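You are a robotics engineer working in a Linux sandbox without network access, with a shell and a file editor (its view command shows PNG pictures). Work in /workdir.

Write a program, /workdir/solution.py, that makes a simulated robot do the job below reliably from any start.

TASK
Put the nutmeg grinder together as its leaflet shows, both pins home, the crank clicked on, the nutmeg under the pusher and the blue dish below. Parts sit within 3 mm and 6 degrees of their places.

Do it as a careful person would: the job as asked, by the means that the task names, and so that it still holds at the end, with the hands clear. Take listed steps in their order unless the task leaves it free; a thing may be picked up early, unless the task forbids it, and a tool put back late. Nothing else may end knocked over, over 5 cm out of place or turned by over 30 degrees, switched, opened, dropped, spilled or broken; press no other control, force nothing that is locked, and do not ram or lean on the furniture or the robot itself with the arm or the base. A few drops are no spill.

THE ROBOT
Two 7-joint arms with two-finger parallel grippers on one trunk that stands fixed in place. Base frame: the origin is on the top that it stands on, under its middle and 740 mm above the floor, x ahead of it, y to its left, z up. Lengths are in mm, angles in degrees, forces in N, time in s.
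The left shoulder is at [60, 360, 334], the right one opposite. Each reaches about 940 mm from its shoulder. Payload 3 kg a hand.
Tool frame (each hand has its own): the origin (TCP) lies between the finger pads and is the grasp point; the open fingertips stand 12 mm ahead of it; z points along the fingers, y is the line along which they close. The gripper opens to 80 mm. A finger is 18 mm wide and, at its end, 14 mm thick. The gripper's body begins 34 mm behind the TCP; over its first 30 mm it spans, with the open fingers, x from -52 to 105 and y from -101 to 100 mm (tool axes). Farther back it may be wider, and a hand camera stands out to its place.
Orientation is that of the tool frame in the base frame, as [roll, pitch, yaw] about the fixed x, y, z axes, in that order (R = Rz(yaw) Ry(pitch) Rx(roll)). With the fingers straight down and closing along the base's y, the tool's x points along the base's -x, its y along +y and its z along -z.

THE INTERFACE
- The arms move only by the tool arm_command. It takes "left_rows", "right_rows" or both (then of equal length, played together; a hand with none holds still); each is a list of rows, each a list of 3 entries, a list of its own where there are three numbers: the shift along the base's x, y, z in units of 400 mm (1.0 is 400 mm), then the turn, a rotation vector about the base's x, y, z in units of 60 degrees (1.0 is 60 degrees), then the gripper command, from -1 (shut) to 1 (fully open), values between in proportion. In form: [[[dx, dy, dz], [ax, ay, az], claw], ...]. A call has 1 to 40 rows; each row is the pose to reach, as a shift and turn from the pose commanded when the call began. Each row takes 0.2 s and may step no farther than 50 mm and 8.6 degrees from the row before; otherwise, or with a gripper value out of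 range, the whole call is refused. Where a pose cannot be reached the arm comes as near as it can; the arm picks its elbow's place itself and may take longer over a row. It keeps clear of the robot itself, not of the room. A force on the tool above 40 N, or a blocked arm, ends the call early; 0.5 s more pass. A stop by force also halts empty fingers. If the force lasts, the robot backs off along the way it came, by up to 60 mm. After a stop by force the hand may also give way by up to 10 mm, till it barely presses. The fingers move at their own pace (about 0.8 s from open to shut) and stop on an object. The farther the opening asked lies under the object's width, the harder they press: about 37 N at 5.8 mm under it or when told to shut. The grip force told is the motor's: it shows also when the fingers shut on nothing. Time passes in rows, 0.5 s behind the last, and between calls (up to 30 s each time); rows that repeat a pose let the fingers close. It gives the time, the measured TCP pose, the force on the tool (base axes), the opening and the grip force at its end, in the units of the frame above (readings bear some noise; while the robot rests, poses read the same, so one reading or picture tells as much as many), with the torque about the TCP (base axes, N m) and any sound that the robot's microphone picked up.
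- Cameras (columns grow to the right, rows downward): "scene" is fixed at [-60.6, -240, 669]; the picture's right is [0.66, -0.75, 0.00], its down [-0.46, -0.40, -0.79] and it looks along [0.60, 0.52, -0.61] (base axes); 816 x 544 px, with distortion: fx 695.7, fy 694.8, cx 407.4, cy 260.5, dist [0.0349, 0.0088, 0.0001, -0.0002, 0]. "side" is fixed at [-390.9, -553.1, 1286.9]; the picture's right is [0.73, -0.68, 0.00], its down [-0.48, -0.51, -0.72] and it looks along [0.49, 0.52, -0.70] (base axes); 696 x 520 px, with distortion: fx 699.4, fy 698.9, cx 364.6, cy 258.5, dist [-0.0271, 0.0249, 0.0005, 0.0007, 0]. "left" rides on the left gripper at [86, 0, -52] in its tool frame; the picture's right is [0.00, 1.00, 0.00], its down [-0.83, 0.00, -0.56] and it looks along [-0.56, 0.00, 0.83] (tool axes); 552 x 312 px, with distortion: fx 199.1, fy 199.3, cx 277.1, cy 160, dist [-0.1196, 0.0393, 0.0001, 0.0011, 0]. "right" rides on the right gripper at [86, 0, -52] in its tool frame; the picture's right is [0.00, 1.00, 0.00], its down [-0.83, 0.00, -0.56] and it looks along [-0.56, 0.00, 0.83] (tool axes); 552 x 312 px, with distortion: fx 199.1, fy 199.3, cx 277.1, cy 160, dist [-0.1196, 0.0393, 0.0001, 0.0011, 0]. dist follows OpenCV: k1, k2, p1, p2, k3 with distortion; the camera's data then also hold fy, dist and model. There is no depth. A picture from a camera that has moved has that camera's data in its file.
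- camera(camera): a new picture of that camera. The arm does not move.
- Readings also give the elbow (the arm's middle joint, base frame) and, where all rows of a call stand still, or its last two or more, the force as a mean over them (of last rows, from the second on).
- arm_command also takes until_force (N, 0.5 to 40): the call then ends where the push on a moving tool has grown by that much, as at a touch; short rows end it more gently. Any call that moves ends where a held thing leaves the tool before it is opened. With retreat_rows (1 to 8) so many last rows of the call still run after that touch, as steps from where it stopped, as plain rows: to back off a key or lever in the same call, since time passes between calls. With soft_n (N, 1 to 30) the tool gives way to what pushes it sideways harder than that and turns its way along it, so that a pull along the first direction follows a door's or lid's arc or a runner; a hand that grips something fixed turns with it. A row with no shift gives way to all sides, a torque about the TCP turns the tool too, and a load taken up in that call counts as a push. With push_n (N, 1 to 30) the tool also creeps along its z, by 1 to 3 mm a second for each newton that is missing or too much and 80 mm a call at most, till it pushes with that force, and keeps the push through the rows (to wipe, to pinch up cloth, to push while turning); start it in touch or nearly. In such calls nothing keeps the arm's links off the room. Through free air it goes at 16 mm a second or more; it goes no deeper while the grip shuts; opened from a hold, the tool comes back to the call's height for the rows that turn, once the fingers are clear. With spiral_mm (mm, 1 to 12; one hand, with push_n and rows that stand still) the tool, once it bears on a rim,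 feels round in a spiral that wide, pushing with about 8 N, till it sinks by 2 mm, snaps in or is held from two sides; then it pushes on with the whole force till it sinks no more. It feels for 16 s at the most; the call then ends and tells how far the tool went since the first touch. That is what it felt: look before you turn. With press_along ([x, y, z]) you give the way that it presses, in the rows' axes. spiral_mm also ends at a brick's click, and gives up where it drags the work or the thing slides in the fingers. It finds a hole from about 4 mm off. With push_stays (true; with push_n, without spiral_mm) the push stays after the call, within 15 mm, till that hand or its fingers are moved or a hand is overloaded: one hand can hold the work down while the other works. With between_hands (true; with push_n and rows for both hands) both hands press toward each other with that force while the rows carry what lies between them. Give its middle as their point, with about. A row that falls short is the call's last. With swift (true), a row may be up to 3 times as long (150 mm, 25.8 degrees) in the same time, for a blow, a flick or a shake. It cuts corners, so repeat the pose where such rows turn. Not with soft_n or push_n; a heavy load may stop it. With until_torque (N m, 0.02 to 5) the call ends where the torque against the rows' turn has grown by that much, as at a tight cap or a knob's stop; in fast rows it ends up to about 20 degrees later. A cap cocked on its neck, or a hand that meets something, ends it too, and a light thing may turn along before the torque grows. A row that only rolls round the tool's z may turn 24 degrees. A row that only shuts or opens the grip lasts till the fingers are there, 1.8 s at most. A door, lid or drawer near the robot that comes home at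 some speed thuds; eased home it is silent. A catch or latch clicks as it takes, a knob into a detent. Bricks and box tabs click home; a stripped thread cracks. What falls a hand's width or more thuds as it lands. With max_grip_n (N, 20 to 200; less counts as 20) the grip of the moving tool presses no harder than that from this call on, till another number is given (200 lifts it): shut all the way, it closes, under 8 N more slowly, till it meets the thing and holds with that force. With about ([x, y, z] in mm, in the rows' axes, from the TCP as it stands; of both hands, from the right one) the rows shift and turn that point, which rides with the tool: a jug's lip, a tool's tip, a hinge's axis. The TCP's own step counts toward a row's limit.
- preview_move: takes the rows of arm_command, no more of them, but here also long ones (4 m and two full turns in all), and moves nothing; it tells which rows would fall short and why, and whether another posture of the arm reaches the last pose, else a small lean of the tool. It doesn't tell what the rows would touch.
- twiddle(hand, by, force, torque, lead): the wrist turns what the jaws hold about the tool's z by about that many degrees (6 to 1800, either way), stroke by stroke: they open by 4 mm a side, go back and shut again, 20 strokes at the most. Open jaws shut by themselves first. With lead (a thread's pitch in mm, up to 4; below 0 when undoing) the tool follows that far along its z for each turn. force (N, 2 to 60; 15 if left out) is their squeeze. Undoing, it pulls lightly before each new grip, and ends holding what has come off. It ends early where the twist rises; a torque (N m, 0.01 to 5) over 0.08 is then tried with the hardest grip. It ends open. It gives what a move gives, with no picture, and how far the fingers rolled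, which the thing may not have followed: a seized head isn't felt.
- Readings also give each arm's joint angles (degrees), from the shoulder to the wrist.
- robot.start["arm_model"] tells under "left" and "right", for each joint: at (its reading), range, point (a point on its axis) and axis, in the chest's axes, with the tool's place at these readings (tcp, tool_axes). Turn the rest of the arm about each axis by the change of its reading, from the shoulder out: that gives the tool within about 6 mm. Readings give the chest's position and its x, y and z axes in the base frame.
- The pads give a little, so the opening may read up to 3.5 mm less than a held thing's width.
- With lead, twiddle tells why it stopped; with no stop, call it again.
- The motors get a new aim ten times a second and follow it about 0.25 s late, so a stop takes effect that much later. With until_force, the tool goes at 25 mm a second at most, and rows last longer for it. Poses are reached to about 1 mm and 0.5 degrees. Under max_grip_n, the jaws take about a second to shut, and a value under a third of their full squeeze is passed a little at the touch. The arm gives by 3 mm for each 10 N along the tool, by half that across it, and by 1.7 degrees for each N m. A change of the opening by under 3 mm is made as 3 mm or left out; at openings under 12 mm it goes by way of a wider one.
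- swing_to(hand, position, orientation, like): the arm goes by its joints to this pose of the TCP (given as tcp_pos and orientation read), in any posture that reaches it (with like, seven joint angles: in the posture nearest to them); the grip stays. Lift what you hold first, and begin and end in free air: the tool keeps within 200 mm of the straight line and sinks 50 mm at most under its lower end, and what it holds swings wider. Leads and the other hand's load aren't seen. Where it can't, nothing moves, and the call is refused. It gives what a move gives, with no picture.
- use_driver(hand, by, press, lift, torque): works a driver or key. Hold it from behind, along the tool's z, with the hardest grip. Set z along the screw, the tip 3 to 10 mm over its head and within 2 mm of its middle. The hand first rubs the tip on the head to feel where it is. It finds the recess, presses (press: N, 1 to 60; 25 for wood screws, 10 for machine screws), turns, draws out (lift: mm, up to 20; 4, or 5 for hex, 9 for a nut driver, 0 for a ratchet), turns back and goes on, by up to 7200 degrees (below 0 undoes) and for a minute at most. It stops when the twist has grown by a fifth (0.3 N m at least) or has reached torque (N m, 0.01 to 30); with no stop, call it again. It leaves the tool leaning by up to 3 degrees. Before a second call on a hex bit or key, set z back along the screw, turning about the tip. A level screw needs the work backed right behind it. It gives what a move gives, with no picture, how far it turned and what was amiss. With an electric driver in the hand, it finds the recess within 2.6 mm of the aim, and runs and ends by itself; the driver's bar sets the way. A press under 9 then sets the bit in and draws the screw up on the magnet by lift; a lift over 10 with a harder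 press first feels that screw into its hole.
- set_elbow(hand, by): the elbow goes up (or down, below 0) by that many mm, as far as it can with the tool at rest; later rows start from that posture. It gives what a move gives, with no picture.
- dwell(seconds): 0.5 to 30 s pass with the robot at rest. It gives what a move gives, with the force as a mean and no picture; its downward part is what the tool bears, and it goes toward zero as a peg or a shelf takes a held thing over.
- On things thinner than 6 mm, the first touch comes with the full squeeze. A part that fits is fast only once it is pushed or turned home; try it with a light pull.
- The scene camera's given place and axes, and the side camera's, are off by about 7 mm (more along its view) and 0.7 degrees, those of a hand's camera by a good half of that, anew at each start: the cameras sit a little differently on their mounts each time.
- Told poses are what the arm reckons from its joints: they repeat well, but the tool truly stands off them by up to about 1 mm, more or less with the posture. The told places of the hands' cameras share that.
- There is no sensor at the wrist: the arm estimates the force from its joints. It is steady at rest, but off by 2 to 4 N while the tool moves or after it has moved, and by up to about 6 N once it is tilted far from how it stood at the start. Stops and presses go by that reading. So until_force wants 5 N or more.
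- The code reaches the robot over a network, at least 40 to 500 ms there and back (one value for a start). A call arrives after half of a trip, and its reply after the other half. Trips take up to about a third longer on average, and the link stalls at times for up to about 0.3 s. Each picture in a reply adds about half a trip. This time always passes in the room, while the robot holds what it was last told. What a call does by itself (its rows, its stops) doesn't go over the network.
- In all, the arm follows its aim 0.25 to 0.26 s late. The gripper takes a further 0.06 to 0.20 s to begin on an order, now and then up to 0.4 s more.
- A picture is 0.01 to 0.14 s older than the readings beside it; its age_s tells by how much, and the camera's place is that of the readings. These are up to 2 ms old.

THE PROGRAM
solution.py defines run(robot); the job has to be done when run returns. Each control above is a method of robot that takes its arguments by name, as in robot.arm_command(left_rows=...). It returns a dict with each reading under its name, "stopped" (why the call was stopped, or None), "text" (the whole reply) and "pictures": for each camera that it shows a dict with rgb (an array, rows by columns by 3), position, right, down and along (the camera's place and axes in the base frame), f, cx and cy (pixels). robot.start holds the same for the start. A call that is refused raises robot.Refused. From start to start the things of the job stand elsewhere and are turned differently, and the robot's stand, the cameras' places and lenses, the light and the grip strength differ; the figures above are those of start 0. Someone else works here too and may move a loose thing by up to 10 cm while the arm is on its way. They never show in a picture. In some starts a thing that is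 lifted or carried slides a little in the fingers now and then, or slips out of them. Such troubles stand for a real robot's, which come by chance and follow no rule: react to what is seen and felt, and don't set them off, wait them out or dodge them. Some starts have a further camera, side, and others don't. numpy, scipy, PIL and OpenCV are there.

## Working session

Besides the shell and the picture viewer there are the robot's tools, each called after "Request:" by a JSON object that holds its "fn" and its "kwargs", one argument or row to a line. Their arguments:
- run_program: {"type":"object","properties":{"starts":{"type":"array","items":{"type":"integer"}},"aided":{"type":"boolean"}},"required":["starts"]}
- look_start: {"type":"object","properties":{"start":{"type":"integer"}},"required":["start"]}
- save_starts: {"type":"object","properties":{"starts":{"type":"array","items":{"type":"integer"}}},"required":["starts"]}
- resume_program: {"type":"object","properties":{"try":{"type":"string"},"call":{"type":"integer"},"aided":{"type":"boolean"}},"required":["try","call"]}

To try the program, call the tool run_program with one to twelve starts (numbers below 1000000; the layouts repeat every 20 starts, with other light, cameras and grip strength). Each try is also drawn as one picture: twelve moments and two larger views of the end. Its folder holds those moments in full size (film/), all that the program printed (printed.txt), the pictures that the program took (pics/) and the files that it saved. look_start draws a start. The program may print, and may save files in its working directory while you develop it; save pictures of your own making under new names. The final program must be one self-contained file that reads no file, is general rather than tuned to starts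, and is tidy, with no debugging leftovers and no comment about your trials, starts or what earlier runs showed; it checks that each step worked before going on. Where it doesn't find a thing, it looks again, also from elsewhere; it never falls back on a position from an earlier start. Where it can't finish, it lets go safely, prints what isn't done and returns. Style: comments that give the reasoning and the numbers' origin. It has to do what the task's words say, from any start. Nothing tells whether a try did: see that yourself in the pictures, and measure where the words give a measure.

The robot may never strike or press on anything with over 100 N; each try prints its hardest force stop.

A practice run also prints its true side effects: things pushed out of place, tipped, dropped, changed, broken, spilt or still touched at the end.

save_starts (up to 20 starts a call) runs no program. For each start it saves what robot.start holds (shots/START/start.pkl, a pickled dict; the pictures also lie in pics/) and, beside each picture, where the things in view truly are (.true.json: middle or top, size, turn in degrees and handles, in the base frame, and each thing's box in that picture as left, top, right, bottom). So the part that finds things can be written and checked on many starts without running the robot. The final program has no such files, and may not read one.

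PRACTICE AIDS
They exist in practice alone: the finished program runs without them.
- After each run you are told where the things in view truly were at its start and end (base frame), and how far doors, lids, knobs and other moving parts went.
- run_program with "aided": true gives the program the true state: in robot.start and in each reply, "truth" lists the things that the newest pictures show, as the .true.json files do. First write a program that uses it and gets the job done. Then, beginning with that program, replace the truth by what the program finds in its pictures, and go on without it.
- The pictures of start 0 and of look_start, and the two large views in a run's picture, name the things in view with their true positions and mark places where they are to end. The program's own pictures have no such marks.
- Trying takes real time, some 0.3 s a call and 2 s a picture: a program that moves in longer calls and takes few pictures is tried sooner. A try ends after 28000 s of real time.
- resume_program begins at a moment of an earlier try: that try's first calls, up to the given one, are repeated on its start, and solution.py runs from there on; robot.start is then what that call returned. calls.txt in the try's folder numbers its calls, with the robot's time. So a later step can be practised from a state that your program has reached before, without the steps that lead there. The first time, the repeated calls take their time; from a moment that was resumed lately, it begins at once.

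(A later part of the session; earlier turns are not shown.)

Request:
{"fn": "run_program", "kwargs": {
  "starts": [0],
  "aided": true
}}

```text
start 0: the program ran to its end; ended at 174 s after 121 calls; force stops 0; side effects: none; picture: runs/010_start0/film.png
truly, at the start (base frame, mm): iron grinder base middle [438.0, 352.0, 20.0], turned 0.0 degrees; square column middle [305.0, 348.0, 40.0], turned 3.0 degrees; lock pin middle [385.0, 148.0, 19.0], turned 11.0 degrees; grinder housing middle [184.0, 179.0, 47.0], turned -108.0 degrees; lock pin middle [434.0, 157.0, 19.0], turned 11.0 degrees; grating drum middle [505.0, 185.0, 39.0], turned -149.0 degrees; feed chute middle [656.0, 302.0, 21.0], turned 90.0 degrees; round nutmeg middle [228.0, 291.0, 11.0], turned 177.0 degrees; wooden pusher middle [355.0, 443.0, 30.0], turned 177.0 degrees; blue catch dish middle [568.0, 309.0, 12.0], turned -136.0 degrees; red grinder crank middle [265.0, 178.0, 14.0], turned -90.0 degrees; grinder leaflet middle [452.0, 581.0, 133.0], turned 0.0 degrees; drum rest middle [446.0, 174.0, 11.0], turned 11.0 degrees
truly, at the end (base frame, mm): iron grinder base middle [438.0, 353.0, 20.0], turned 0.0 degrees; square column middle [404.0, 352.0, 56.0], turned 0.0 degrees; lock pin middle [404.0, 343.0, 29.0], turned 0.0 degrees; grinder housing middle [402.0, 353.0, 119.0], turned 0.0 degrees; lock pin middle [404.0, 343.0, 83.0], turned -1.0 degrees; grating drum middle [420.0, 353.0, 124.0], turned -88.0 degrees; feed chute middle [656.0, 302.0, 21.0], turned 90.0 degrees; round nutmeg middle [228.0, 291.0, 11.0], turned 177.0 degrees; wooden pusher middle [355.0, 443.0, 30.0], turned 177.0 degrees; blue catch dish middle [568.0, 309.0, 12.0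], turned -136.0 degrees; red grinder crank middle [265.0, 178.0, 14.0], turned -90.0 degrees; grinder leaflet middle [452.0, 581.0, 133.0], turned 0.0 degrees; drum rest middle [444.0, 174.0, 11.0], turned 9.0 degrees
ot
pushed [404.0, 311.0, 35.5] [180.0, -34.5, 89.2] F [-2.1  0.6 -0.1] w 17.3 q [ 17.  17.  -0. 151. -59.  39. -18.]
  off [ 0.3  -1.99 -0.12]
best housing 7 [-289. -289. -289. -132. -289. -289. -289.   13. -289. -289. -289. -289.
 -289. -289. -289. -289.]
pre housing [-0.29  0.66  0.   -0.   -0.   -0.08] 0.55
grip housing [182.7, 179.2, 78.8] [180.0, -44.9, 162.3] F [ 0.  -1.2  0.6] w 53.7 q [ 28.   6.  15. 161.  20.  57.   8.]
lifted [182.6, 179.2, 118.8] [179.9, -44.9, 162.3] F [ 0.  -1.5 -0.6] w 53.7 q [ 28.  -3.  15. 162.  20.  65.   9.]
put housing held [-0.55  0.16 -1.47  0.11  0.08  0.02] 0.52 target [-0.29  0.73 -0.   -0.    0.   -0.26] 0.77 [-0.13 -0.13  0.05  0.01 -0.01  0.  ]
before [401.3, 351.0, 178.7] [180.0, -44.7, -90.4] F [-0.4 -2.2 -2. ] w 53.7 q [ -2. -10. -14. 158.  49.  58.  37.]
   stop: stopped in row 11 (left hand): the force on the tool changed by as much as was asked; the commanded pose now lies on the row's line, as far along as the tool got
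pushed [402.0, 350.9, 150.7] [-179.9, -44.7, -90.4] F [-0.2 -1.9  1.3] w 53.7 q [ -2.  -4. -14. 157.  53.  56.  32.]
  off [ 0.52 -0.06 -0.13]
pre pin2 [-0.64  0.02 -0.23  0.05 -0.19  0.01] 0.29
grip pin2 [439.2, 126.7, 23.7] [179.9, -56.9, 102.2] F [-0.8  0.6 -0.3] w 17.3 q [ 33.  44.  11. 109. -35.  84. -11.]
lifted [438.7, 126.4, 64.2] [179.9, -56.9, 102.2] F [-0.6  0.  -1.4] w 17.3 q [ 33.  38.  12. 111. -34.  87. -13.]
put pin2 held [ 0.74 -0.18  0.57  0.17  0.06 -0.09] 0.6 target [ 0.17 -0.14 -0.    0.    0.    0.39] 0.51 [ 0.12  0.   -0.12 -0.02  0.04 -0.01]
before [403.5, 258.7, 88.2] [179.6, -55.3, 90.2] F [-0.8  0.  -1.7] w 17.3 q [ 26.  19.   9. 141. -49.  70. -16.]
pushed [404.0, 316.1, 89.7] [179.6, -55.1, 90.0] F [-1.7 -4.2  0. ] w 17.3 q [ 22.  15.   5. 147. -55.  66. -16.]
  off [0.15 1.7  1.02]
pre drum [-0.16  0.13  0.74  0.23  0.07 -0.01] 0.35
grip drum [530.3, 190.2, 39.2] [-180.0, -34.7, -169.6] F [-1.3 -0.9  0.9] w 44.6 q [ 11.  37.   4. 111.  13.  65.  17.]
lifted [529.7, 190.2, 78.5] [-180.0, -34.7, -169.7] F [ 0.  -0.4 -1. ] w 44.6 q [ 11.  32.   4. 112.  13.  68.  17.]
put drum held [ 0.55  0.09  0.27  0.01  0.73 -0.01] 0.4 target [ 0.35  0.62 -0.   -0.    0.   -0.26] 0.47 [-0.1   0.01 -0.14 -0.    0.   -0.  ]
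before [505.3, 352.1, 125.8] [-179.8, -34.1, 179.5] F [-0.5 -1.2 -0.8] w 44.6 q [  3.  21.  -2. 122.   1.  72.  -0.]
pushed [446.6, 352.2, 126.3] [-179.8, -34.0, 179.5] F [-0.7 -1.7 -0.6] w 44.6 q [  3.  13.  -2. 134.   1.  67.  -0.]
  off [ 0.43 -0.63  0.17]
```

```bash
cd /workdir; ls; ls src dev runs; wc -l src/*.py dev/*.py
```

```text
dev
pics
runs
shots
solution.py
src
start0
dev:
aid.py
build.py
core.py
dimfit.py
exp1.py
exp2.py
expjob.py
fit15.pkl
geom.py
lg.py
lib0.py
models0.py
rect.py
sheet.py
show.py
show2.py
t1.py
t2.py
t3.py

runs:
002_start0
003_start15
004_start12
005_start0
006_start0
007_start2
008_start2
009_start0
010_start0

src:
a_geom.py
b_parts.py
c_kin.py
d_space.py
e_vision.py
g_arm.py
    95 src/a_geom.py
   143 src/b_parts.py
    78 src/c_kin.py
    69 src/d_space.py
   187 src/e_vision.py
   190 src/g_arm.py
    21 dev/aid.py
     7 dev/build.py
   762 dev/core.py
    55 dev/dimfit.py
    16 dev/exp1.py
    11 dev/exp2.py
    50 dev/expjob.py
   106 dev/geom.py
    22 dev/lg.py
    39 dev/lib0.py
    49 dev/models0.py
    12 dev/rect.py
    12 dev/sheet.py
     9 dev/show.py
    15 dev/show2.py
     7 dev/t1.py
     9 dev/t2.py
    11 dev/t3.py
  1975 total
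```

```bash
cd /workdir; cat src/a_geom.py src/b_parts.py src/c_kin.py
```

```text
"""Assembles the nutmeg grinder as its leaflet shows."""
import numpy as np
import cv2
from scipy.spatial.transform import Rotation

# ---------------------------------------------------------------------------
# Poses: 4x4 matrices, in mm and degrees
# ---------------------------------------------------------------------------


def unit(v):
    v = np.asarray(v, float)
    return v / (np.linalg.norm(v, axis=-1, keepdims=True) + 1e-12)


def pose(p=(0, 0, 0), R=None):
    T = np.eye(4)
    T[:3, 3] = p
    if R is not None:
        T[:3, :3] = R
    return T


def twist(v):
    """The pose of a shift (first three numbers) and a rotation vector (last three)."""
    return pose(v[:3], Rotation.from_rotvec(np.array(v[3:], float), degrees=True).as_matrix())


def untwist(T):
    return np.r_[T[:3, 3], Rotation.from_matrix(T[:3, :3]).as_rotvec(degrees=True)]


def turn(axis, angle):
    """Turns about the x, y or z axis (0, 1, 2); an array of angles gives a stack of poses."""
    a = np.radians(angle)
    T = np.zeros(np.shape(a) + (4, 4)) + np.eye(4)
    i, j = (axis + 1) % 3, (axis + 2) % 3
    T[..., i, i] = T[..., j, j] = np.cos(a)
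    T[..., j, i], T[..., i, j] = np.sin(a), -np.sin(a)
    return T


def RX(a):
    return turn(0, a)


def RY(a):
    return turn(1, a)


def RZ(a):
    return turn(2, a)


def TR(x, y, z):
    return pose((x, y, z))


def inv(T):
    return pose(-T[:3, :3].T @ T[:3, 3], T[:3, :3].T)


def apply(T, P):
    return np.asarray(P) @ T[:3, :3].T + T[:3, 3]


def shifted(T, v):
    return pose(v) @ T


def yaw_of(T):
    return np.degrees(np.arctan2(T[1, 0], T[0, 0]))


def wrap(a, period=360):
    return (a + period / 2) % period - period / 2


def gap(A, B):
    """How far apart two poses are, in mm and in degrees."""
    d = untwist(inv(A) @ B)
    return np.linalg.norm(d[:3]), np.linalg.norm(d[3:])


def line(A, B, step=20.0, angle=5.0):
    """Poses on the straight way from A (left out) to B."""
    mm, deg = gap(A, B)
    n = max(1, int(np.ceil(max(mm / step, deg / angle))))
    spin = untwist(inv(A) @ B) * [0, 0, 0, 1, 1, 1]
    return [shifted(A @ twist(spin * k / n), (B[:3, 3] - A[:3, 3]) * k / n) for k in range(1, n + 1)]


EYE4 = np.eye(4)
UP = np.array([0, 0, 1.0])
DOWN = RY(180)      # the tool with its fingers down, closing along y, the camera on the -x side


# ---------------------------------------------------------------------------
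# The parts. Sizes were measured in close-up pictures; they are those of the edges as a camera sees
# them, which bevels draw in by some tenths of a mm.
# ---------------------------------------------------------------------------


class Shape:
    """A thing's surface (what it hides), its edges (what is seen of it) and its bulk (what may be hit)."""

    def __init__(self):
        self.tri = np.zeros((0, 3, 3))
        self.edges = np.zeros((0, 13))      # point, direction, the two faces' normals, whether it is sharp
        self.solids = []                    # pose, half sizes, whether it is round about its z

    def loft(self, rings, T=EYE4):
        """Joins rings of points by faces. The rings run up the outside and down the inside."""
        G = np.array([apply(T, ring) for ring in rings])
        H = np.roll(G, -1, 1)
        N = unit(np.cross(H[1:] - G[:-1], G[1:] - H[:-1]))
        tri = np.concatenate([np.stack([G[:-1], H[:-1], H[1:]], 2), np.stack([G[:-1], H[1:], G[1:]], 2)])
        tri = tri.reshape(-1, 3, 3)
        area = np.linalg.norm(np.cross(tri[:, 1] - tri[:, 0], tri[:, 2] - tri[:, 0]), axis=1)
        self.tri = np.vstack([self.tri, tri[area > 1e-6]])
        for i in range(len(G) - 1):
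            for j in range(G.shape[1]):
                self.edge(G[i, j], G[i + 1, j], N[i, j], N[i, j - 1])
                if i:
                    self.edge(G[i, j], H[i, j], N[i - 1, j], N[i, j])
        return self

    def edge(self, a, b, n1, n2, sharp=False):
        length = np.linalg.norm(b - a)
        if length > 0.3:
            n = max(1, int(round(length / 2.5)))
            points = a + (np.arange(n)[:, None] + 0.5) / n * (b - a)
            rest = np.r_[(b - a) / length, n1, n2, sharp or n1 @ n2 < 0.8]
            self.edges = np.vstack([self.edges, np.c_[points, np.tile(rest, (n, 1))]])

    def turned(self, profile, T=EYE4, sides=32):
        a = np.arange(sides) * 2 * np.pi / sides
        return self.loft([np.c_[r * np.cos(a), r * np.sin(a), z + 0 * a] for r, z in profile], T)

    def square(self, profile, T=EYE4):
        return self.loft([[[r, r, z], [-r, r, z], [-r, -r, z], [r, -r, z]] for r, z in profile], T)

    def block(self, low, high):
        middle, half = (np.array(high) + low) / 2, (np.array(high) - low) / 2
        return self.square([(0, -1), (1, -1), (1, 1), (0, 1)], pose(middle, np.diag(half)))

    def plate(self, x, y, z, corner):
        a = np.radians(np.arange(24) % 6 * 18 + np.arange(24) // 6 * 90)
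        mid = np.radians(45 + np.arange(24) // 6 * 90)
        rim = np.c_[np.sign(np.cos(mid)) * (x - corner) + corner * np.cos(a),
                    np.sign(np.sin(mid)) * (y - corner) + corner * np.sin(a)]
        return self.loft([np.c_[rim * k, h + 0 * a] for k, h in ((0, 0), (1, 0), (1, z), (0, z))])

    def ball(self, r, T):
        return self.turned([(r * np.sin(a), -r * np.cos(a)) for a in np.linspace(0, np.pi, 11)], T, 20)

    def hole(self, r, T):
        """The rim of a hole in a flat face."""
        sides = max(12, int(r * 2.4))
        a = np.arange(sides + 1) * 2 * np.pi / sides
        P = apply(T, np.c_[np.cos(a), np.sin(a), 0 * a] * r / np.cos(np.pi / sides))
        for i in range(sides):
            self.edge(P[i], P[i + 1], T[:3, 2], T[:3, 2], True)
        return self

    def cross_holes(self, x, half, z):
        return self.hole(3.35, TR(x, half, z) @ RX(-90)).hole(3.35, TR(x, -half, z) @ RX(90))

    def bulk(self, half, T, is_round=False):
        self.solids.append((T, np.array(half, float), is_round))
        return self


SOCKET_X, RECESS_X = -34.0, 32.0        # along the base, from its middle
AXLE_Z = 52.8                           # the drum's axis over the housing's foot


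def make_shapes():
    """Standing parts have their origin under their middle; pin, drum and crank have their axis along z."""
    s = {name: Shape() for name in ("base", "column", "housing", "pin", "drum", "crank", "chute", "nutmeg",
                                    "pusher", "dish", "rest", "leaflet")}
    (s["base"].plate(74.8, 51.7, 15.4, 10)
     .square([(21.85, 14), (21.85, 38.4), (15.6, 38.4), (15.6, 14)], TR(SOCKET_X, 0, 0))
     .cross_holes(SOCKET_X, 21.85, 28.8).hole(23.6, TR(RECESS_X, 0, 15.5))
     .bulk((75, 52, 8), TR(0, 0, 8)).bulk((22, 22, 12), TR(SOCKET_X, 0, 27)))
    (s["column"].square([(0, 0), (14.8, 0), (14.8, 79), (0, 79)])
     .cross_holes(0, 14.8, 12.7).cross_holes(0, 14.8, 66.8).bulk((15, 15, 40), TR(0, 0, 40)))
    axle = TR(0, 0, AXLE_Z) @ RY(90)
    (s["housing"].square([(0, 0), (21.9, 0), (21.9, 26), (0, 26)]).cross_holes(0, 21.9, 10.5)
     .square([(22.6, 68), (22.6, 92.4), (18.6, 92.4), (18.6, 81), (0, 81)])
     .turned([(0, -28.8), (28.1, -28.8), (28.1, 24.8), (23.5, 24.8), (23.5, -25), (0, -25)], axle, 48)
     .hole(8.2, axle @ TR(0, 0, -28.8) @ RY(180))
     .bulk((22.6, 22.6, 46.5), TR(0, 0, 46.5)).bulk((28.2, 28.2, 27), axle @ TR(0, 0, -2), True))
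    # The pin's origin lies in its head's inner face.
    (s["pin"].square([(0, -19.5), (8.95, -19.5), (8.95, 0), (0, 0)])
     .turned([(3, 0), (3, 48), (1.8, 51), (0, 51)], sides=16)
     .bulk((9, 9, 10), TR(0, 0, -10)).bulk((3, 3, 26), TR(0, 0, 26), True))
    # The drum's origin lies in its rim's outer face.
    (s["drum"].turned([(0, 60), (20.1, 60), (20.1, 0), (25.25, 0), (25.25, 5.7), (22.7, 5.7), (22.7, 64.4),
                       (0, 64.4)], sides=48).turned([(7.5, 64.4), (7.5, 86.2), (6.2, 87.7), (0, 87.7)], sides=20)
     .bulk((25.4, 25.4, 3), TR(0, 0, 3), True).bulk((23, 23, 32.5), TR(0, 0, 32.5), True)
     .bulk((7.5, 7.5, 12), TR(0, 0, 76), True))
    # The crank's origin lies in its hub's closed end; its arm runs along x.
    (s["crank"].turned([(0, 0), (14, 0), (14, 22), (8.1, 22), (8.1, 5), (0, 5)])
     .block((10, -7.6, 0), (62.8, 7.6, 4.6)).ball(13.8, TR(55.5, 0, -14))
     .bulk((14, 14, 11), TR(0, 0, 11), True).bulk((27, 8, 2.5), TR(36, 0, 2.5))
     .bulk((14, 14, 13), TR(56, 0, -13), True))
    (s["chute"].square([(14.5, 0), (17.9, 0), (17.9, 41.3), (14.5, 41.3), (14.5, 0)])
     .bulk((18, 18, 21), TR(0, 0, 21)))
    s["nutmeg"].ball(10.9, TR(0, 0, 11)).bulk((11, 11, 11), TR(0, 0, 11), True)
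    (s["pusher"].square([(0, 0), (13.75, 0), (13.75, 36.3), (0, 36.3)])
     .turned([(7.7, 36), (7.7, 41), (11.45, 44.2), (11.45, 55.7), (7, 59.9), (0, 59.9)], sides=24)
     .bulk((14, 14, 19), TR(0, 0, 19)).bulk((12, 12, 12), TR(0, 0, 48), True))
    (s["dish"].turned([(0, 0), (20.7, 0), (28.1, 23.4), (26.1, 23.4), (18.7, 2), (0, 2)], sides=48)
     .bulk((28, 28, 12), TR(0, 0, 12), True))
    s["rest"].plate(125, 55, 10, 8).bulk((125, 55, 5), TR(0, 0, 5))
    # The leaflet's origin is the middle of its foot edge. It leans back by 30 degrees, and the wall
    # stands behind its prop.
    (s["leaflet"].block((-210, 0, 0), (210, 2, 306))
     .bulk((212, 60, 155), RX(-30) @ TR(0, 60, 153)).bulk((900, 100, 900), TR(0, 295, 0)))
    s["leaflet"].tri = apply(RX(-30), s["leaflet"].tri)
    s["leaflet"].edges = np.c_[(s["leaflet"].edges[:, :12].reshape(-1, 4, 3) @ RX(-30)[:3, :3].T).reshape(-1, 12),
                               s["leaflet"].edges[:, 12]]
    s["pin1"] = s["pin2"] = s["pin"]
    return s


SHAPES = make_shapes()


def finger_shape(width):
    """What the fingers may hide in their hand's picture, in the tool frame, drawn a little too large."""
    shape = Shape()
    for side in (1, -1):
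        shape.loft([[[x, side * (width / 2 + y), z] for x, y in ((h, b), (-h, b), (-h, a), (h, a))][::side]
                    for h, a, b, z in ((0, 12, 12, -45), (14, 1, 30, -45), (11.5, -1, 17, -10), (11, -1, 15, 14),
                                       (0, 7, 7, 14))])
    return shape


# ---------------------------------------------------------------------------
# Arm kinematics
# ---------------------------------------------------------------------------

# Link lengths as robot.start["arm_model"] gives them: shoulder to elbow, the elbow's offset, elbow to
# wrist, the wrist's offset, and from there to the TCP.
UPPER, CRANKED, FORE, WRIST, TOOL = 316.0, 82.5, 384.0, 88.0, 207.0
LINK_A, LINK_B = np.hypot(UPPER, CRANKED), np.hypot(FORE, CRANKED)


class Chain:
    """One arm's joints. Poses are planned with joint 3 at zero, which is the posture with the elbow on top."""

    def __init__(self, start, hand):
        model = start["arm_model"][hand]
        self.shoulder = np.array(start["chest position"]) + model["point"][0]
        self.limits = np.array(model["range"], float)
        # The two arms are mirror images: their rolling joints count the opposite way.
        self.sign = float(np.sign(model["axis"][0][2]))

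    def frames(self, q):
        """Frames of elbow, wrist (before and after its bend) and tool for a stack of joint readings."""
        q = np.asarray(q, float)
        s = self.sign
        elbow = (pose(self.shoulder) @ RZ(s * q[..., 0]) @ RY(q[..., 1]) @ RZ(s * q[..., 2])
                 @ TR(CRANKED, 0, UPPER))
        fore = elbow @ RY(q[..., 3]) @ TR(-CRANKED, 0, FORE) @ RZ(s * q[..., 4])
        wrist = fore @ RY(q[..., 5])
        tool = wrist @ TR(-WRIST, 0, TOOL) @ RZ(s * q[..., 6])
        return elbow, fore, wrist, tool

    def solve(self, T):
        """Joint readings for a stack of tool poses, and the degrees left to the nearest joint's end.

        Joint 7 is swept: each value fixes the wrist point, and so the forearm. Where the wrist's
        bending axis stands square to that forearm, the chain closes."""
        T = np.asarray(T, float).reshape(-1, 4, 4)
        sweep = np.linspace(*self.limits[6], 42)
        miss = self._close(T[:, None], sweep[None])[1]
        i, j = np.nonzero(miss[:, :-1] * miss[:, 1:] <= 0)
        q7 = sweep[j] + (sweep[1] - sweep[0]) * miss[i, j] / (miss[i, j] - miss[i, j + 1] + 1e-12)
        q = self._close(T[i], q7)[0]
        room = np.nan_to_num(self.room(q), nan=-99.0)
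        # Of several solutions, the one with the forearm rolled least is the one the arm comes to by itself.
        rank = np.minimum(room, 0) * 100 - np.abs(q[:, 4])
        best, left = np.zeros((len(T), 7)), np.full(len(T), -99.0)
        order = np.argsort(np.nan_to_num(rank, nan=-1e9))
        best[i[order]], left[i[order]] = q[order], room[order]
        return best, left

    def room(self, q):
        room = np.minimum(q - self.limits[:, 0], self.limits[:, 1] - q)
        # The elbow is straight at 27 degrees (its two offsets), which ends the reach before its limit does.
        return np.minimum(room.min(-1), q[..., 3] - 35)

    def _close(self, T, q7):
        a = np.radians(self.sign * q7)[..., None]
        z = T[..., :3, 2] + 0 * a
        x = T[..., :3, 0] * np.cos(a) - T[..., :3, 1] * np.sin(a)
        y = np.cross(z, x)
        w = T[..., :3, 3] - TOOL * z + WRIST * x - self.shoulder
        d = np.linalg.norm(w, axis=-1)
        with np.errstate(invalid="ignore"):
            lift = np.arccos((d * d + LINK_A ** 2 - LINK_B ** 2) / (2 * d * LINK_A))
            bend = np.arccos((d * d - LINK_A ** 2 - LINK_B ** 2) / (2 * LINK_A * LINK_B))
        q1 = np.arctan2(w[..., 1], w[..., 0])
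        q2 = np.arccos(w[..., 2] / d) - lift - np.arctan2(CRANKED, UPPER)
        q4 = bend + np.arctan2(CRANKED, UPPER) + np.arctan2(CRANKED, FORE)
        fore = np.stack([np.sin(q2 + q4) * np.cos(q1), np.sin(q2 + q4) * np.sin(q1), np.cos(q2 + q4)], -1)
        side = np.stack([-np.sin(q1), np.cos(q1), 0 * q1], -1)
        q5 = np.arctan2((np.cross(side, y) * fore).sum(-1), (side * y).sum(-1))
        q6 = np.arctan2((np.cross(fore, z) * y).sum(-1), (fore * z).sum(-1))
        s = self.sign
        q = np.degrees(np.stack([s * q1, q2, 0 * q1, q4, s * q5, q6, 0 * q1], -1))
        q[..., 6] = q7
        return q, (fore * y).sum(-1)
```

```bash
cd /workdir; cat src/d_space.py src/e_vision.py
```

```text
# ---------------------------------------------------------------------------
# Clearance: the moving arm is a set of balls, what it may hit a set of blocks and cylinders
# ---------------------------------------------------------------------------


def skin(low, high, step, margin):
    """Balls of radius `margin` all over a block's surface."""
    axes = [np.linspace(a, b, int(np.ceil(abs(b - a) / step)) + 1) for a, b in zip(low, high)]
    P = np.stack(np.meshgrid(*axes), -1).reshape(-1, 3)
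    P = P[(np.isclose(P, low) | np.isclose(P, high)).any(1)]
    return np.c_[P, np.full(len(P), margin)]


def rod(a, b, radius, n):
    return np.c_[np.linspace(a, b, n), np.full(n, radius)]


def placed(T, balls):
    """Balls as they lie at each pose of a stack."""
    P = balls[:, :3] @ np.swapaxes(T[..., :3, :3], -1, -2) + T[..., None, :3, 3]
    return np.concatenate([P, np.broadcast_to(balls[:, 3:], P.shape[:-1] + (1,))], -1)


# The gripper's body narrows toward the fingers; the camera stands out on its +x side. Each keeps 4 mm of air.
HAND = np.vstack([skin((-22, -101, -60), (22, 101, -34), 13, 4), rod((0, -78, -78), (0, 78, -78), 37, 9),
                  skin((64, -21, -72), (105, 21, -34), 14, 4), rod((30, 0, -95), (70, 0, -65), 16, 4),
                  rod((0, 0, -120), (0, 0, -150), 52, 2), rod((30, 30, -135), (-30, 30, -135), 50, 3),
                  rod((30, -30, -135), (-30, -30, -135), 50, 3)])
WRIST_LINK = np.vstack([rod((-WRIST, 0, 50), (-WRIST, 0, -35), 58, 3), rod((-WRIST, 0, 0), (0, 0, 0), 62, 3)])
FOREARM = np.vstack([rod((0, 0, -270), (0, 0, 0), 68, 6), rod((0, -65, -90), (0, -65, 0), 55, 3),
                     rod((0, 65, -90), (0, 65, 0), 55, 3)])
ELBOW = np.vstack([rod((0, -50, 0), (0, 50, 0), 72, 3), rod((-CRANKED, 0, -150), (-CRANKED, 0, -60), 70, 2)])


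def finger_balls(width):
    """Fingers are 18 mm wide and 14 mm thick at the tip, and thicker toward the body."""
    half = np.vstack([skin((-9, width / 2, -8), (9, width / 2 + 14, 12), 7, 1),
                      skin((-10, width / 2 + 4, -34), (10, width / 2 + 24, -18), 10, 1.5)])
    return np.vstack([half, half * [1, -1, 1, 1]])


def load_balls(name, T):
    """A carried part, T being its pose in the tool frame."""
    return np.vstack([placed(T @ S, skin(-half, half, 14, 1)) for S, half, _ in SHAPES[name].solids])


def solids_of(places, but=()):
    return [(T @ S, half, is_round) for name, T in places.items() if name not in but
            for S, half, is_round in SHAPES[name].solids]


def distance(balls, solids, far=40.0):
    """The least distance (`far` at most) from each set of balls in a stack to the solids and the table."""
    least = np.minimum((balls[..., 2] - balls[..., 3]).min(-1), far)
    low = (balls[..., :3] - balls[..., 3:]).min(-2) - far
    high = (balls[..., :3] + balls[..., 3:]).max(-2) + far
    for T, half, is_round in solids:
        extent = np.abs(T[:3, :3]) @ half
        near = np.nonzero(((low < T[:3, 3] + extent) & (high > T[:3, 3] - extent)).all(-1))[0]
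        if len(near):
            P = np.abs((balls[near, :, :3] - T[:3, 3]) @ T[:3, :3])
            if is_round:
                P[..., 0], P[..., 1] = np.hypot(P[..., 0], P[..., 1]), 0
            P -= half
            d = np.linalg.norm(np.maximum(P, 0), axis=-1) + np.minimum(P.max(-1), 0) - balls[near, :, 3]
            least[near] = np.minimum(least[near], d.min(-1))
    return least


# ---------------------------------------------------------------------------
# Seeing: the parts' edges are drawn into pictures, and poses are moved till they lie on the edges there
# ---------------------------------------------------------------------------


def hidden(P, tri):
    """Which points lie over 1 mm behind one of the triangles; both are given in the camera's frame."""
    a, b, c = tri[:, 0], tri[:, 1], tri[:, 2]
    n = np.cross(b - a, c - a)
    depth = (n * a).sum(1)
    a, b, c, n, depth = (v[depth < 0] for v in (a, b, c, n, depth))
    Q = P - unit(P)
    inside = (Q @ np.cross(a, b).T <= 0) & (Q @ np.cross(b, c).T <= 0) & (Q @ np.cross(c, a).T <= 0)
    return (inside & (Q @ n.T < depth)).any(1)


class Mount:
    """How far a camera sits off its told place, and how well that is known."""

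    def __init__(self, mm, degrees):
        self.fix = np.zeros(6)
        self.kept = np.zeros(6)
        self.weight = np.diag(1 / np.array([mm, mm, 2 * mm, degrees, degrees, degrees]) ** 2)


class View:
    """A picture with its camera. One from a hand also knows the tool's pose and the fingers' opening."""

    def __init__(self, picture, mount, tool=None, width=0.0):
        axes = np.stack([picture["right"], picture["down"], picture["along"]], 1)
        self.told = pose(picture["position"], Rotation.from_matrix(axes).as_matrix())
        self.mount, self.tool, self.width = mount, tool, width
        self.own = np.zeros(6)      # what this picture alone is off by, as the arm is in this posture
        self.f = np.array([picture["f"], picture.get("fy", picture["f"])])
        self.c = np.array([picture["cx"], picture["cy"]])
        self.dist = np.array(picture.get("dist", np.zeros(5)), float)
        self.rgb = np.asarray(picture["rgb"])
        self.size = np.array(self.rgb.shape[1::-1])
        self.image = cv2.GaussianBlur(self.rgb.astype(np.float32), (0, 0), 0.6)
        self.fingers = [] if tool is None else [(finger_shape(width), tool)]

    @property
    def T(self):
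        return self.told @ twist(self.mount.fix + self.own)

    def pixels(self, Q):
        """Where points in the camera's frame lie in the picture."""
        z = np.maximum(Q[..., 2], 1e-3)
        x, y = np.clip(Q[..., 0] / z, -3, 3), np.clip(Q[..., 1] / z, -3, 3)
        k1, k2, p1, p2, k3 = self.dist
        r2 = x * x + y * y
        g = 1 + r2 * (k1 + r2 * (k2 + r2 * k3))
        return np.stack([x * g + 2 * p1 * x * y + p2 * (r2 + 2 * x * x),
                         y * g + p1 * (r2 + 2 * y * y) + 2 * p2 * x * y], -1) * self.f + self.c

    def outline(self, shape, T, others=()):
        """The edge points of a shape that show: in its frame, in the picture, and the way across each."""
        to_camera = inv(self.T)
        C, e = to_camera @ T, shape.edges
        Q = apply(C, e[:, :3])
        sight = unit(inv(C)[:3, 3] - e[:, :3])
        face1, face2 = (e[:, 6:9] * sight).sum(1), (e[:, 9:12] * sight).sum(1)
        shows = ((face1 > 0) != (face2 > 0)) | ((e[:, 12] > 0) & (np.maximum(face1, face2) > 0.1))
        uv = self.pixels(Q)
        i = np.nonzero(shows & (Q[:, 2] > 20) & (uv > 3).all(1) & (uv < self.size - 4).all(1))[0]
        for other, S in [(shape, T), *self.fingers, *others]:
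            if len(i):
                tri = apply(to_camera @ S, other.tri)
                corners = self.pixels(tri.reshape(-1, 3))
                k = ((uv[i] > corners.min(0) - 3) & (uv[i] < corners.max(0) + 3)).all(1)
                if k.any():
                    k[k] = hidden(Q[i[k]], tri)
                    i = i[~k]
        along = unit(self.pixels(Q[i] + 0.5 * e[i, 3:6] @ C[:3, :3].T) - uv[i])
        return e[i, :3], uv[i], np.c_[-along[:, 1], along[:, 0]]

    def profiles(self, uv, across, span):
        """The colour's change across each edge point, every half pixel: as it is, and evened for brightness."""
        steps = np.arange(-span - 0.5, span + 0.51, 0.5)
        colour = 0
        for aside in (-1, 0, 1):
            X = (uv + aside * across[:, ::-1] * [1, -1])[:, None] + across[:, None] * steps[:, None]
            X = X.astype(np.float32)
            colour = colour + cv2.remap(self.image, X[..., 0], X[..., 1], cv2.INTER_CUBIC,
                                        borderMode=cv2.BORDER_REPLICATE) / 3
        raw = np.linalg.norm(colour[:, 2:] - colour[:, :-2], axis=2)
        return steps[1:-1], raw, raw * np.sqrt(100 / (np.abs(colour[:, 1:-1]).mean(2) + 10))

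    def match(self, uv, across, reach, near):
        """How far the picture's edge lies from each point, and the weight of that finding.

        Single points would snap to the wrong one of two close edges, so the whole outline first votes
        on a common shift of up to `reach` pixels; each point then takes the edge `near` that."""
        steps, raw, strength = self.profiles(uv, across, reach + 2 * near + 0.5)
        rows, voted = np.arange(len(uv)), np.zeros(len(uv))
        if reach:
            shifts = np.mgrid[-reach:reach + 0.1:0.5, -reach:reach + 0.1:0.5].reshape(2, -1)
            shifts = shifts[:, np.hypot(*shifts) <= reach]
            at = np.rint((across @ shifts - steps[0]) * 2).astype(int)
            votes = (strength / (strength + 10))[rows[:, None], at].sum(0)
            voted = across @ shifts[:, (votes * (1 - 0.1 * (np.hypot(*shifts) / reach) ** 2)).argmax()]
        before, top, after = raw[:, :-2], raw[:, 1:-1], raw[:, 2:]
        steps, strength = steps[1:-1], strength[:, 1:-1]
        peak = (top > before) & (top >= after) & (strength > 2)
        j = (peak * np.minimum(strength, 25) ** 0.7 * np.exp(-0.5 * ((steps - voted[:, None]) / near) ** 2)).argmax(1)
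        before, top, after, peak, strength = (v[rows, j] for v in (before, top, after, peak, strength))
        offset = steps[j] + 0.25 * (before - after) / np.minimum(before - 2 * top + after, -1e-6)
        weight = peak * strength / (strength + 6) / (1 + ((offset - voted) / near) ** 2) ** 2
        return np.where(peak, offset, 0), weight


class Body:
    """Parts that move as one in a fit. `sigma` tells how far (mm, degrees) it may lie from T along and
    about the axes of `axes`; 0 fixes it. With `held`, poses are given in the tool frame."""

    def __init__(self, parts, T, sigma, axes=EYE4, held=False):
        self.parts, self.start, self.axes, self.held = parts, T, axes, held
        self.weight = 1 / np.maximum(np.array(sigma, float), 1e-4) ** 2
        self.move = np.zeros(6)
        self.score, self.points, self.spread = 0.0, 0, np.array(sigma, float)

    @property
    def T(self):
        return self.start @ self.axes @ twist(self.move) @ inv(self.axes)

    def seen_from(self, view):
        return view.tool @ self.T if self.held else self.T


# Errors of neighbouring edge points go together, so each counts as if it were 1.5 pixels unsure.
PIXEL_WEIGHT = 1 / 1.5 ** 2
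# From posture to posture the told tool pose is off by some tenths of a mm.
POSTURE_WEIGHT = 1 / np.array([0.25, 0.25, 0.25, 0.05, 0.05, 0.05]) ** 2
FINE = ((0, 1.5), (0, 1.0), (0, 1.0))


def fit(bodies, views, reaches=(4, 2), screens=(), learn=False):
    """Moves bodies, and camera mounts as far as they are unsure, till the edges agree (Gauss-Newton).

    `screens` are further things that may hide them. With `learn`, the mounts keep what was found."""
    mounts = list({id(v.mount): v.mount for v in views}.values())
    items = bodies + mounts + views
    at = {id(item): np.arange(6) + 6 * k for k, item in enumerate(items)}
    for reach, near in [(r, 1.5) for r in reaches] + list(FINE):
        H, g = np.zeros((6 * len(items),) * 2), np.zeros(6 * len(items))
        for body in bodies:
            body.score, body.points = 0.0, 0
        for view in views:
            shown = [(body, SHAPES[name], body.seen_from(view) @ S) for body in bodies for name, S in body.parts]
            for body in bodies:
                found = [(T, *view.outline(shape, T, [s[1:] for s in shown if s[2] is not T] + list(screens)))
                         for owner, shape, T in shown if owner is body]
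                if sum(len(f[1]) for f in found) < 8:
                    continue
                W = np.vstack([apply(T, P) for T, P, _, _ in found])
                uv, across = np.vstack([f[2] for f in found]), np.vstack([f[3] for f in found])
                offset, weight = view.match(uv, across, reach, near)
                body.score += weight.sum()
                body.points += len(weight)
                camera, frame = view.T, body.seen_from(view) @ body.axes
                Q = apply(inv(camera), W)
                G = np.stack([((view.pixels(Q + 0.01 * d) - uv) * across).sum(1) / 0.01 for d in np.eye(3)], 1)
                by_camera = -np.c_[G, np.radians(np.cross(Q, G))]
                G = G @ camera[:3, :3].T @ frame[:3, :3]
                by_body = np.c_[G, np.radians(np.cross(apply(inv(frame), W), G))]
                # A held part rides with the camera, so the arm's error does not move it in the picture.
                J = np.c_[by_body, by_camera, by_camera]
                k = np.r_[at[id(body)], at[id(view.mount)], at[id(view)]]
                H[np.ix_(k, k)] += J.T @ (J * weight[:, None]) * PIXEL_WEIGHT
                g[k] += J.T @ (weight * offset) * PIXEL_WEIGHT
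        priors = ([(np.diag(b.weight), b.move) for b in bodies] + [(m.weight, m.fix - m.kept) for m in mounts]
                  + [(np.diag(POSTURE_WEIGHT), v.own) for v in views])
        for item, (weight, value) in zip(items, priors):
            H[np.ix_(at[id(item)], at[id(item)])] += weight
            g[at[id(item)]] -= weight @ value
        unsure = np.linalg.inv(H)
        step = unsure @ g
        for item, value in zip(items, [b.move for b in bodies] + [m.fix for m in mounts] + [v.own for v in views]):
            value += step[at[id(item)]]
    for body in bodies:
        body.score /= max(body.points, 1)
        body.spread = np.sqrt(np.diag(unsure)[at[id(body)]])
    for mount in mounts:
        if learn:
            mount.kept, mount.weight = mount.fix.copy(), np.linalg.inv(unsure[np.ix_(at[id(mount)], at[id(mount)])])
```

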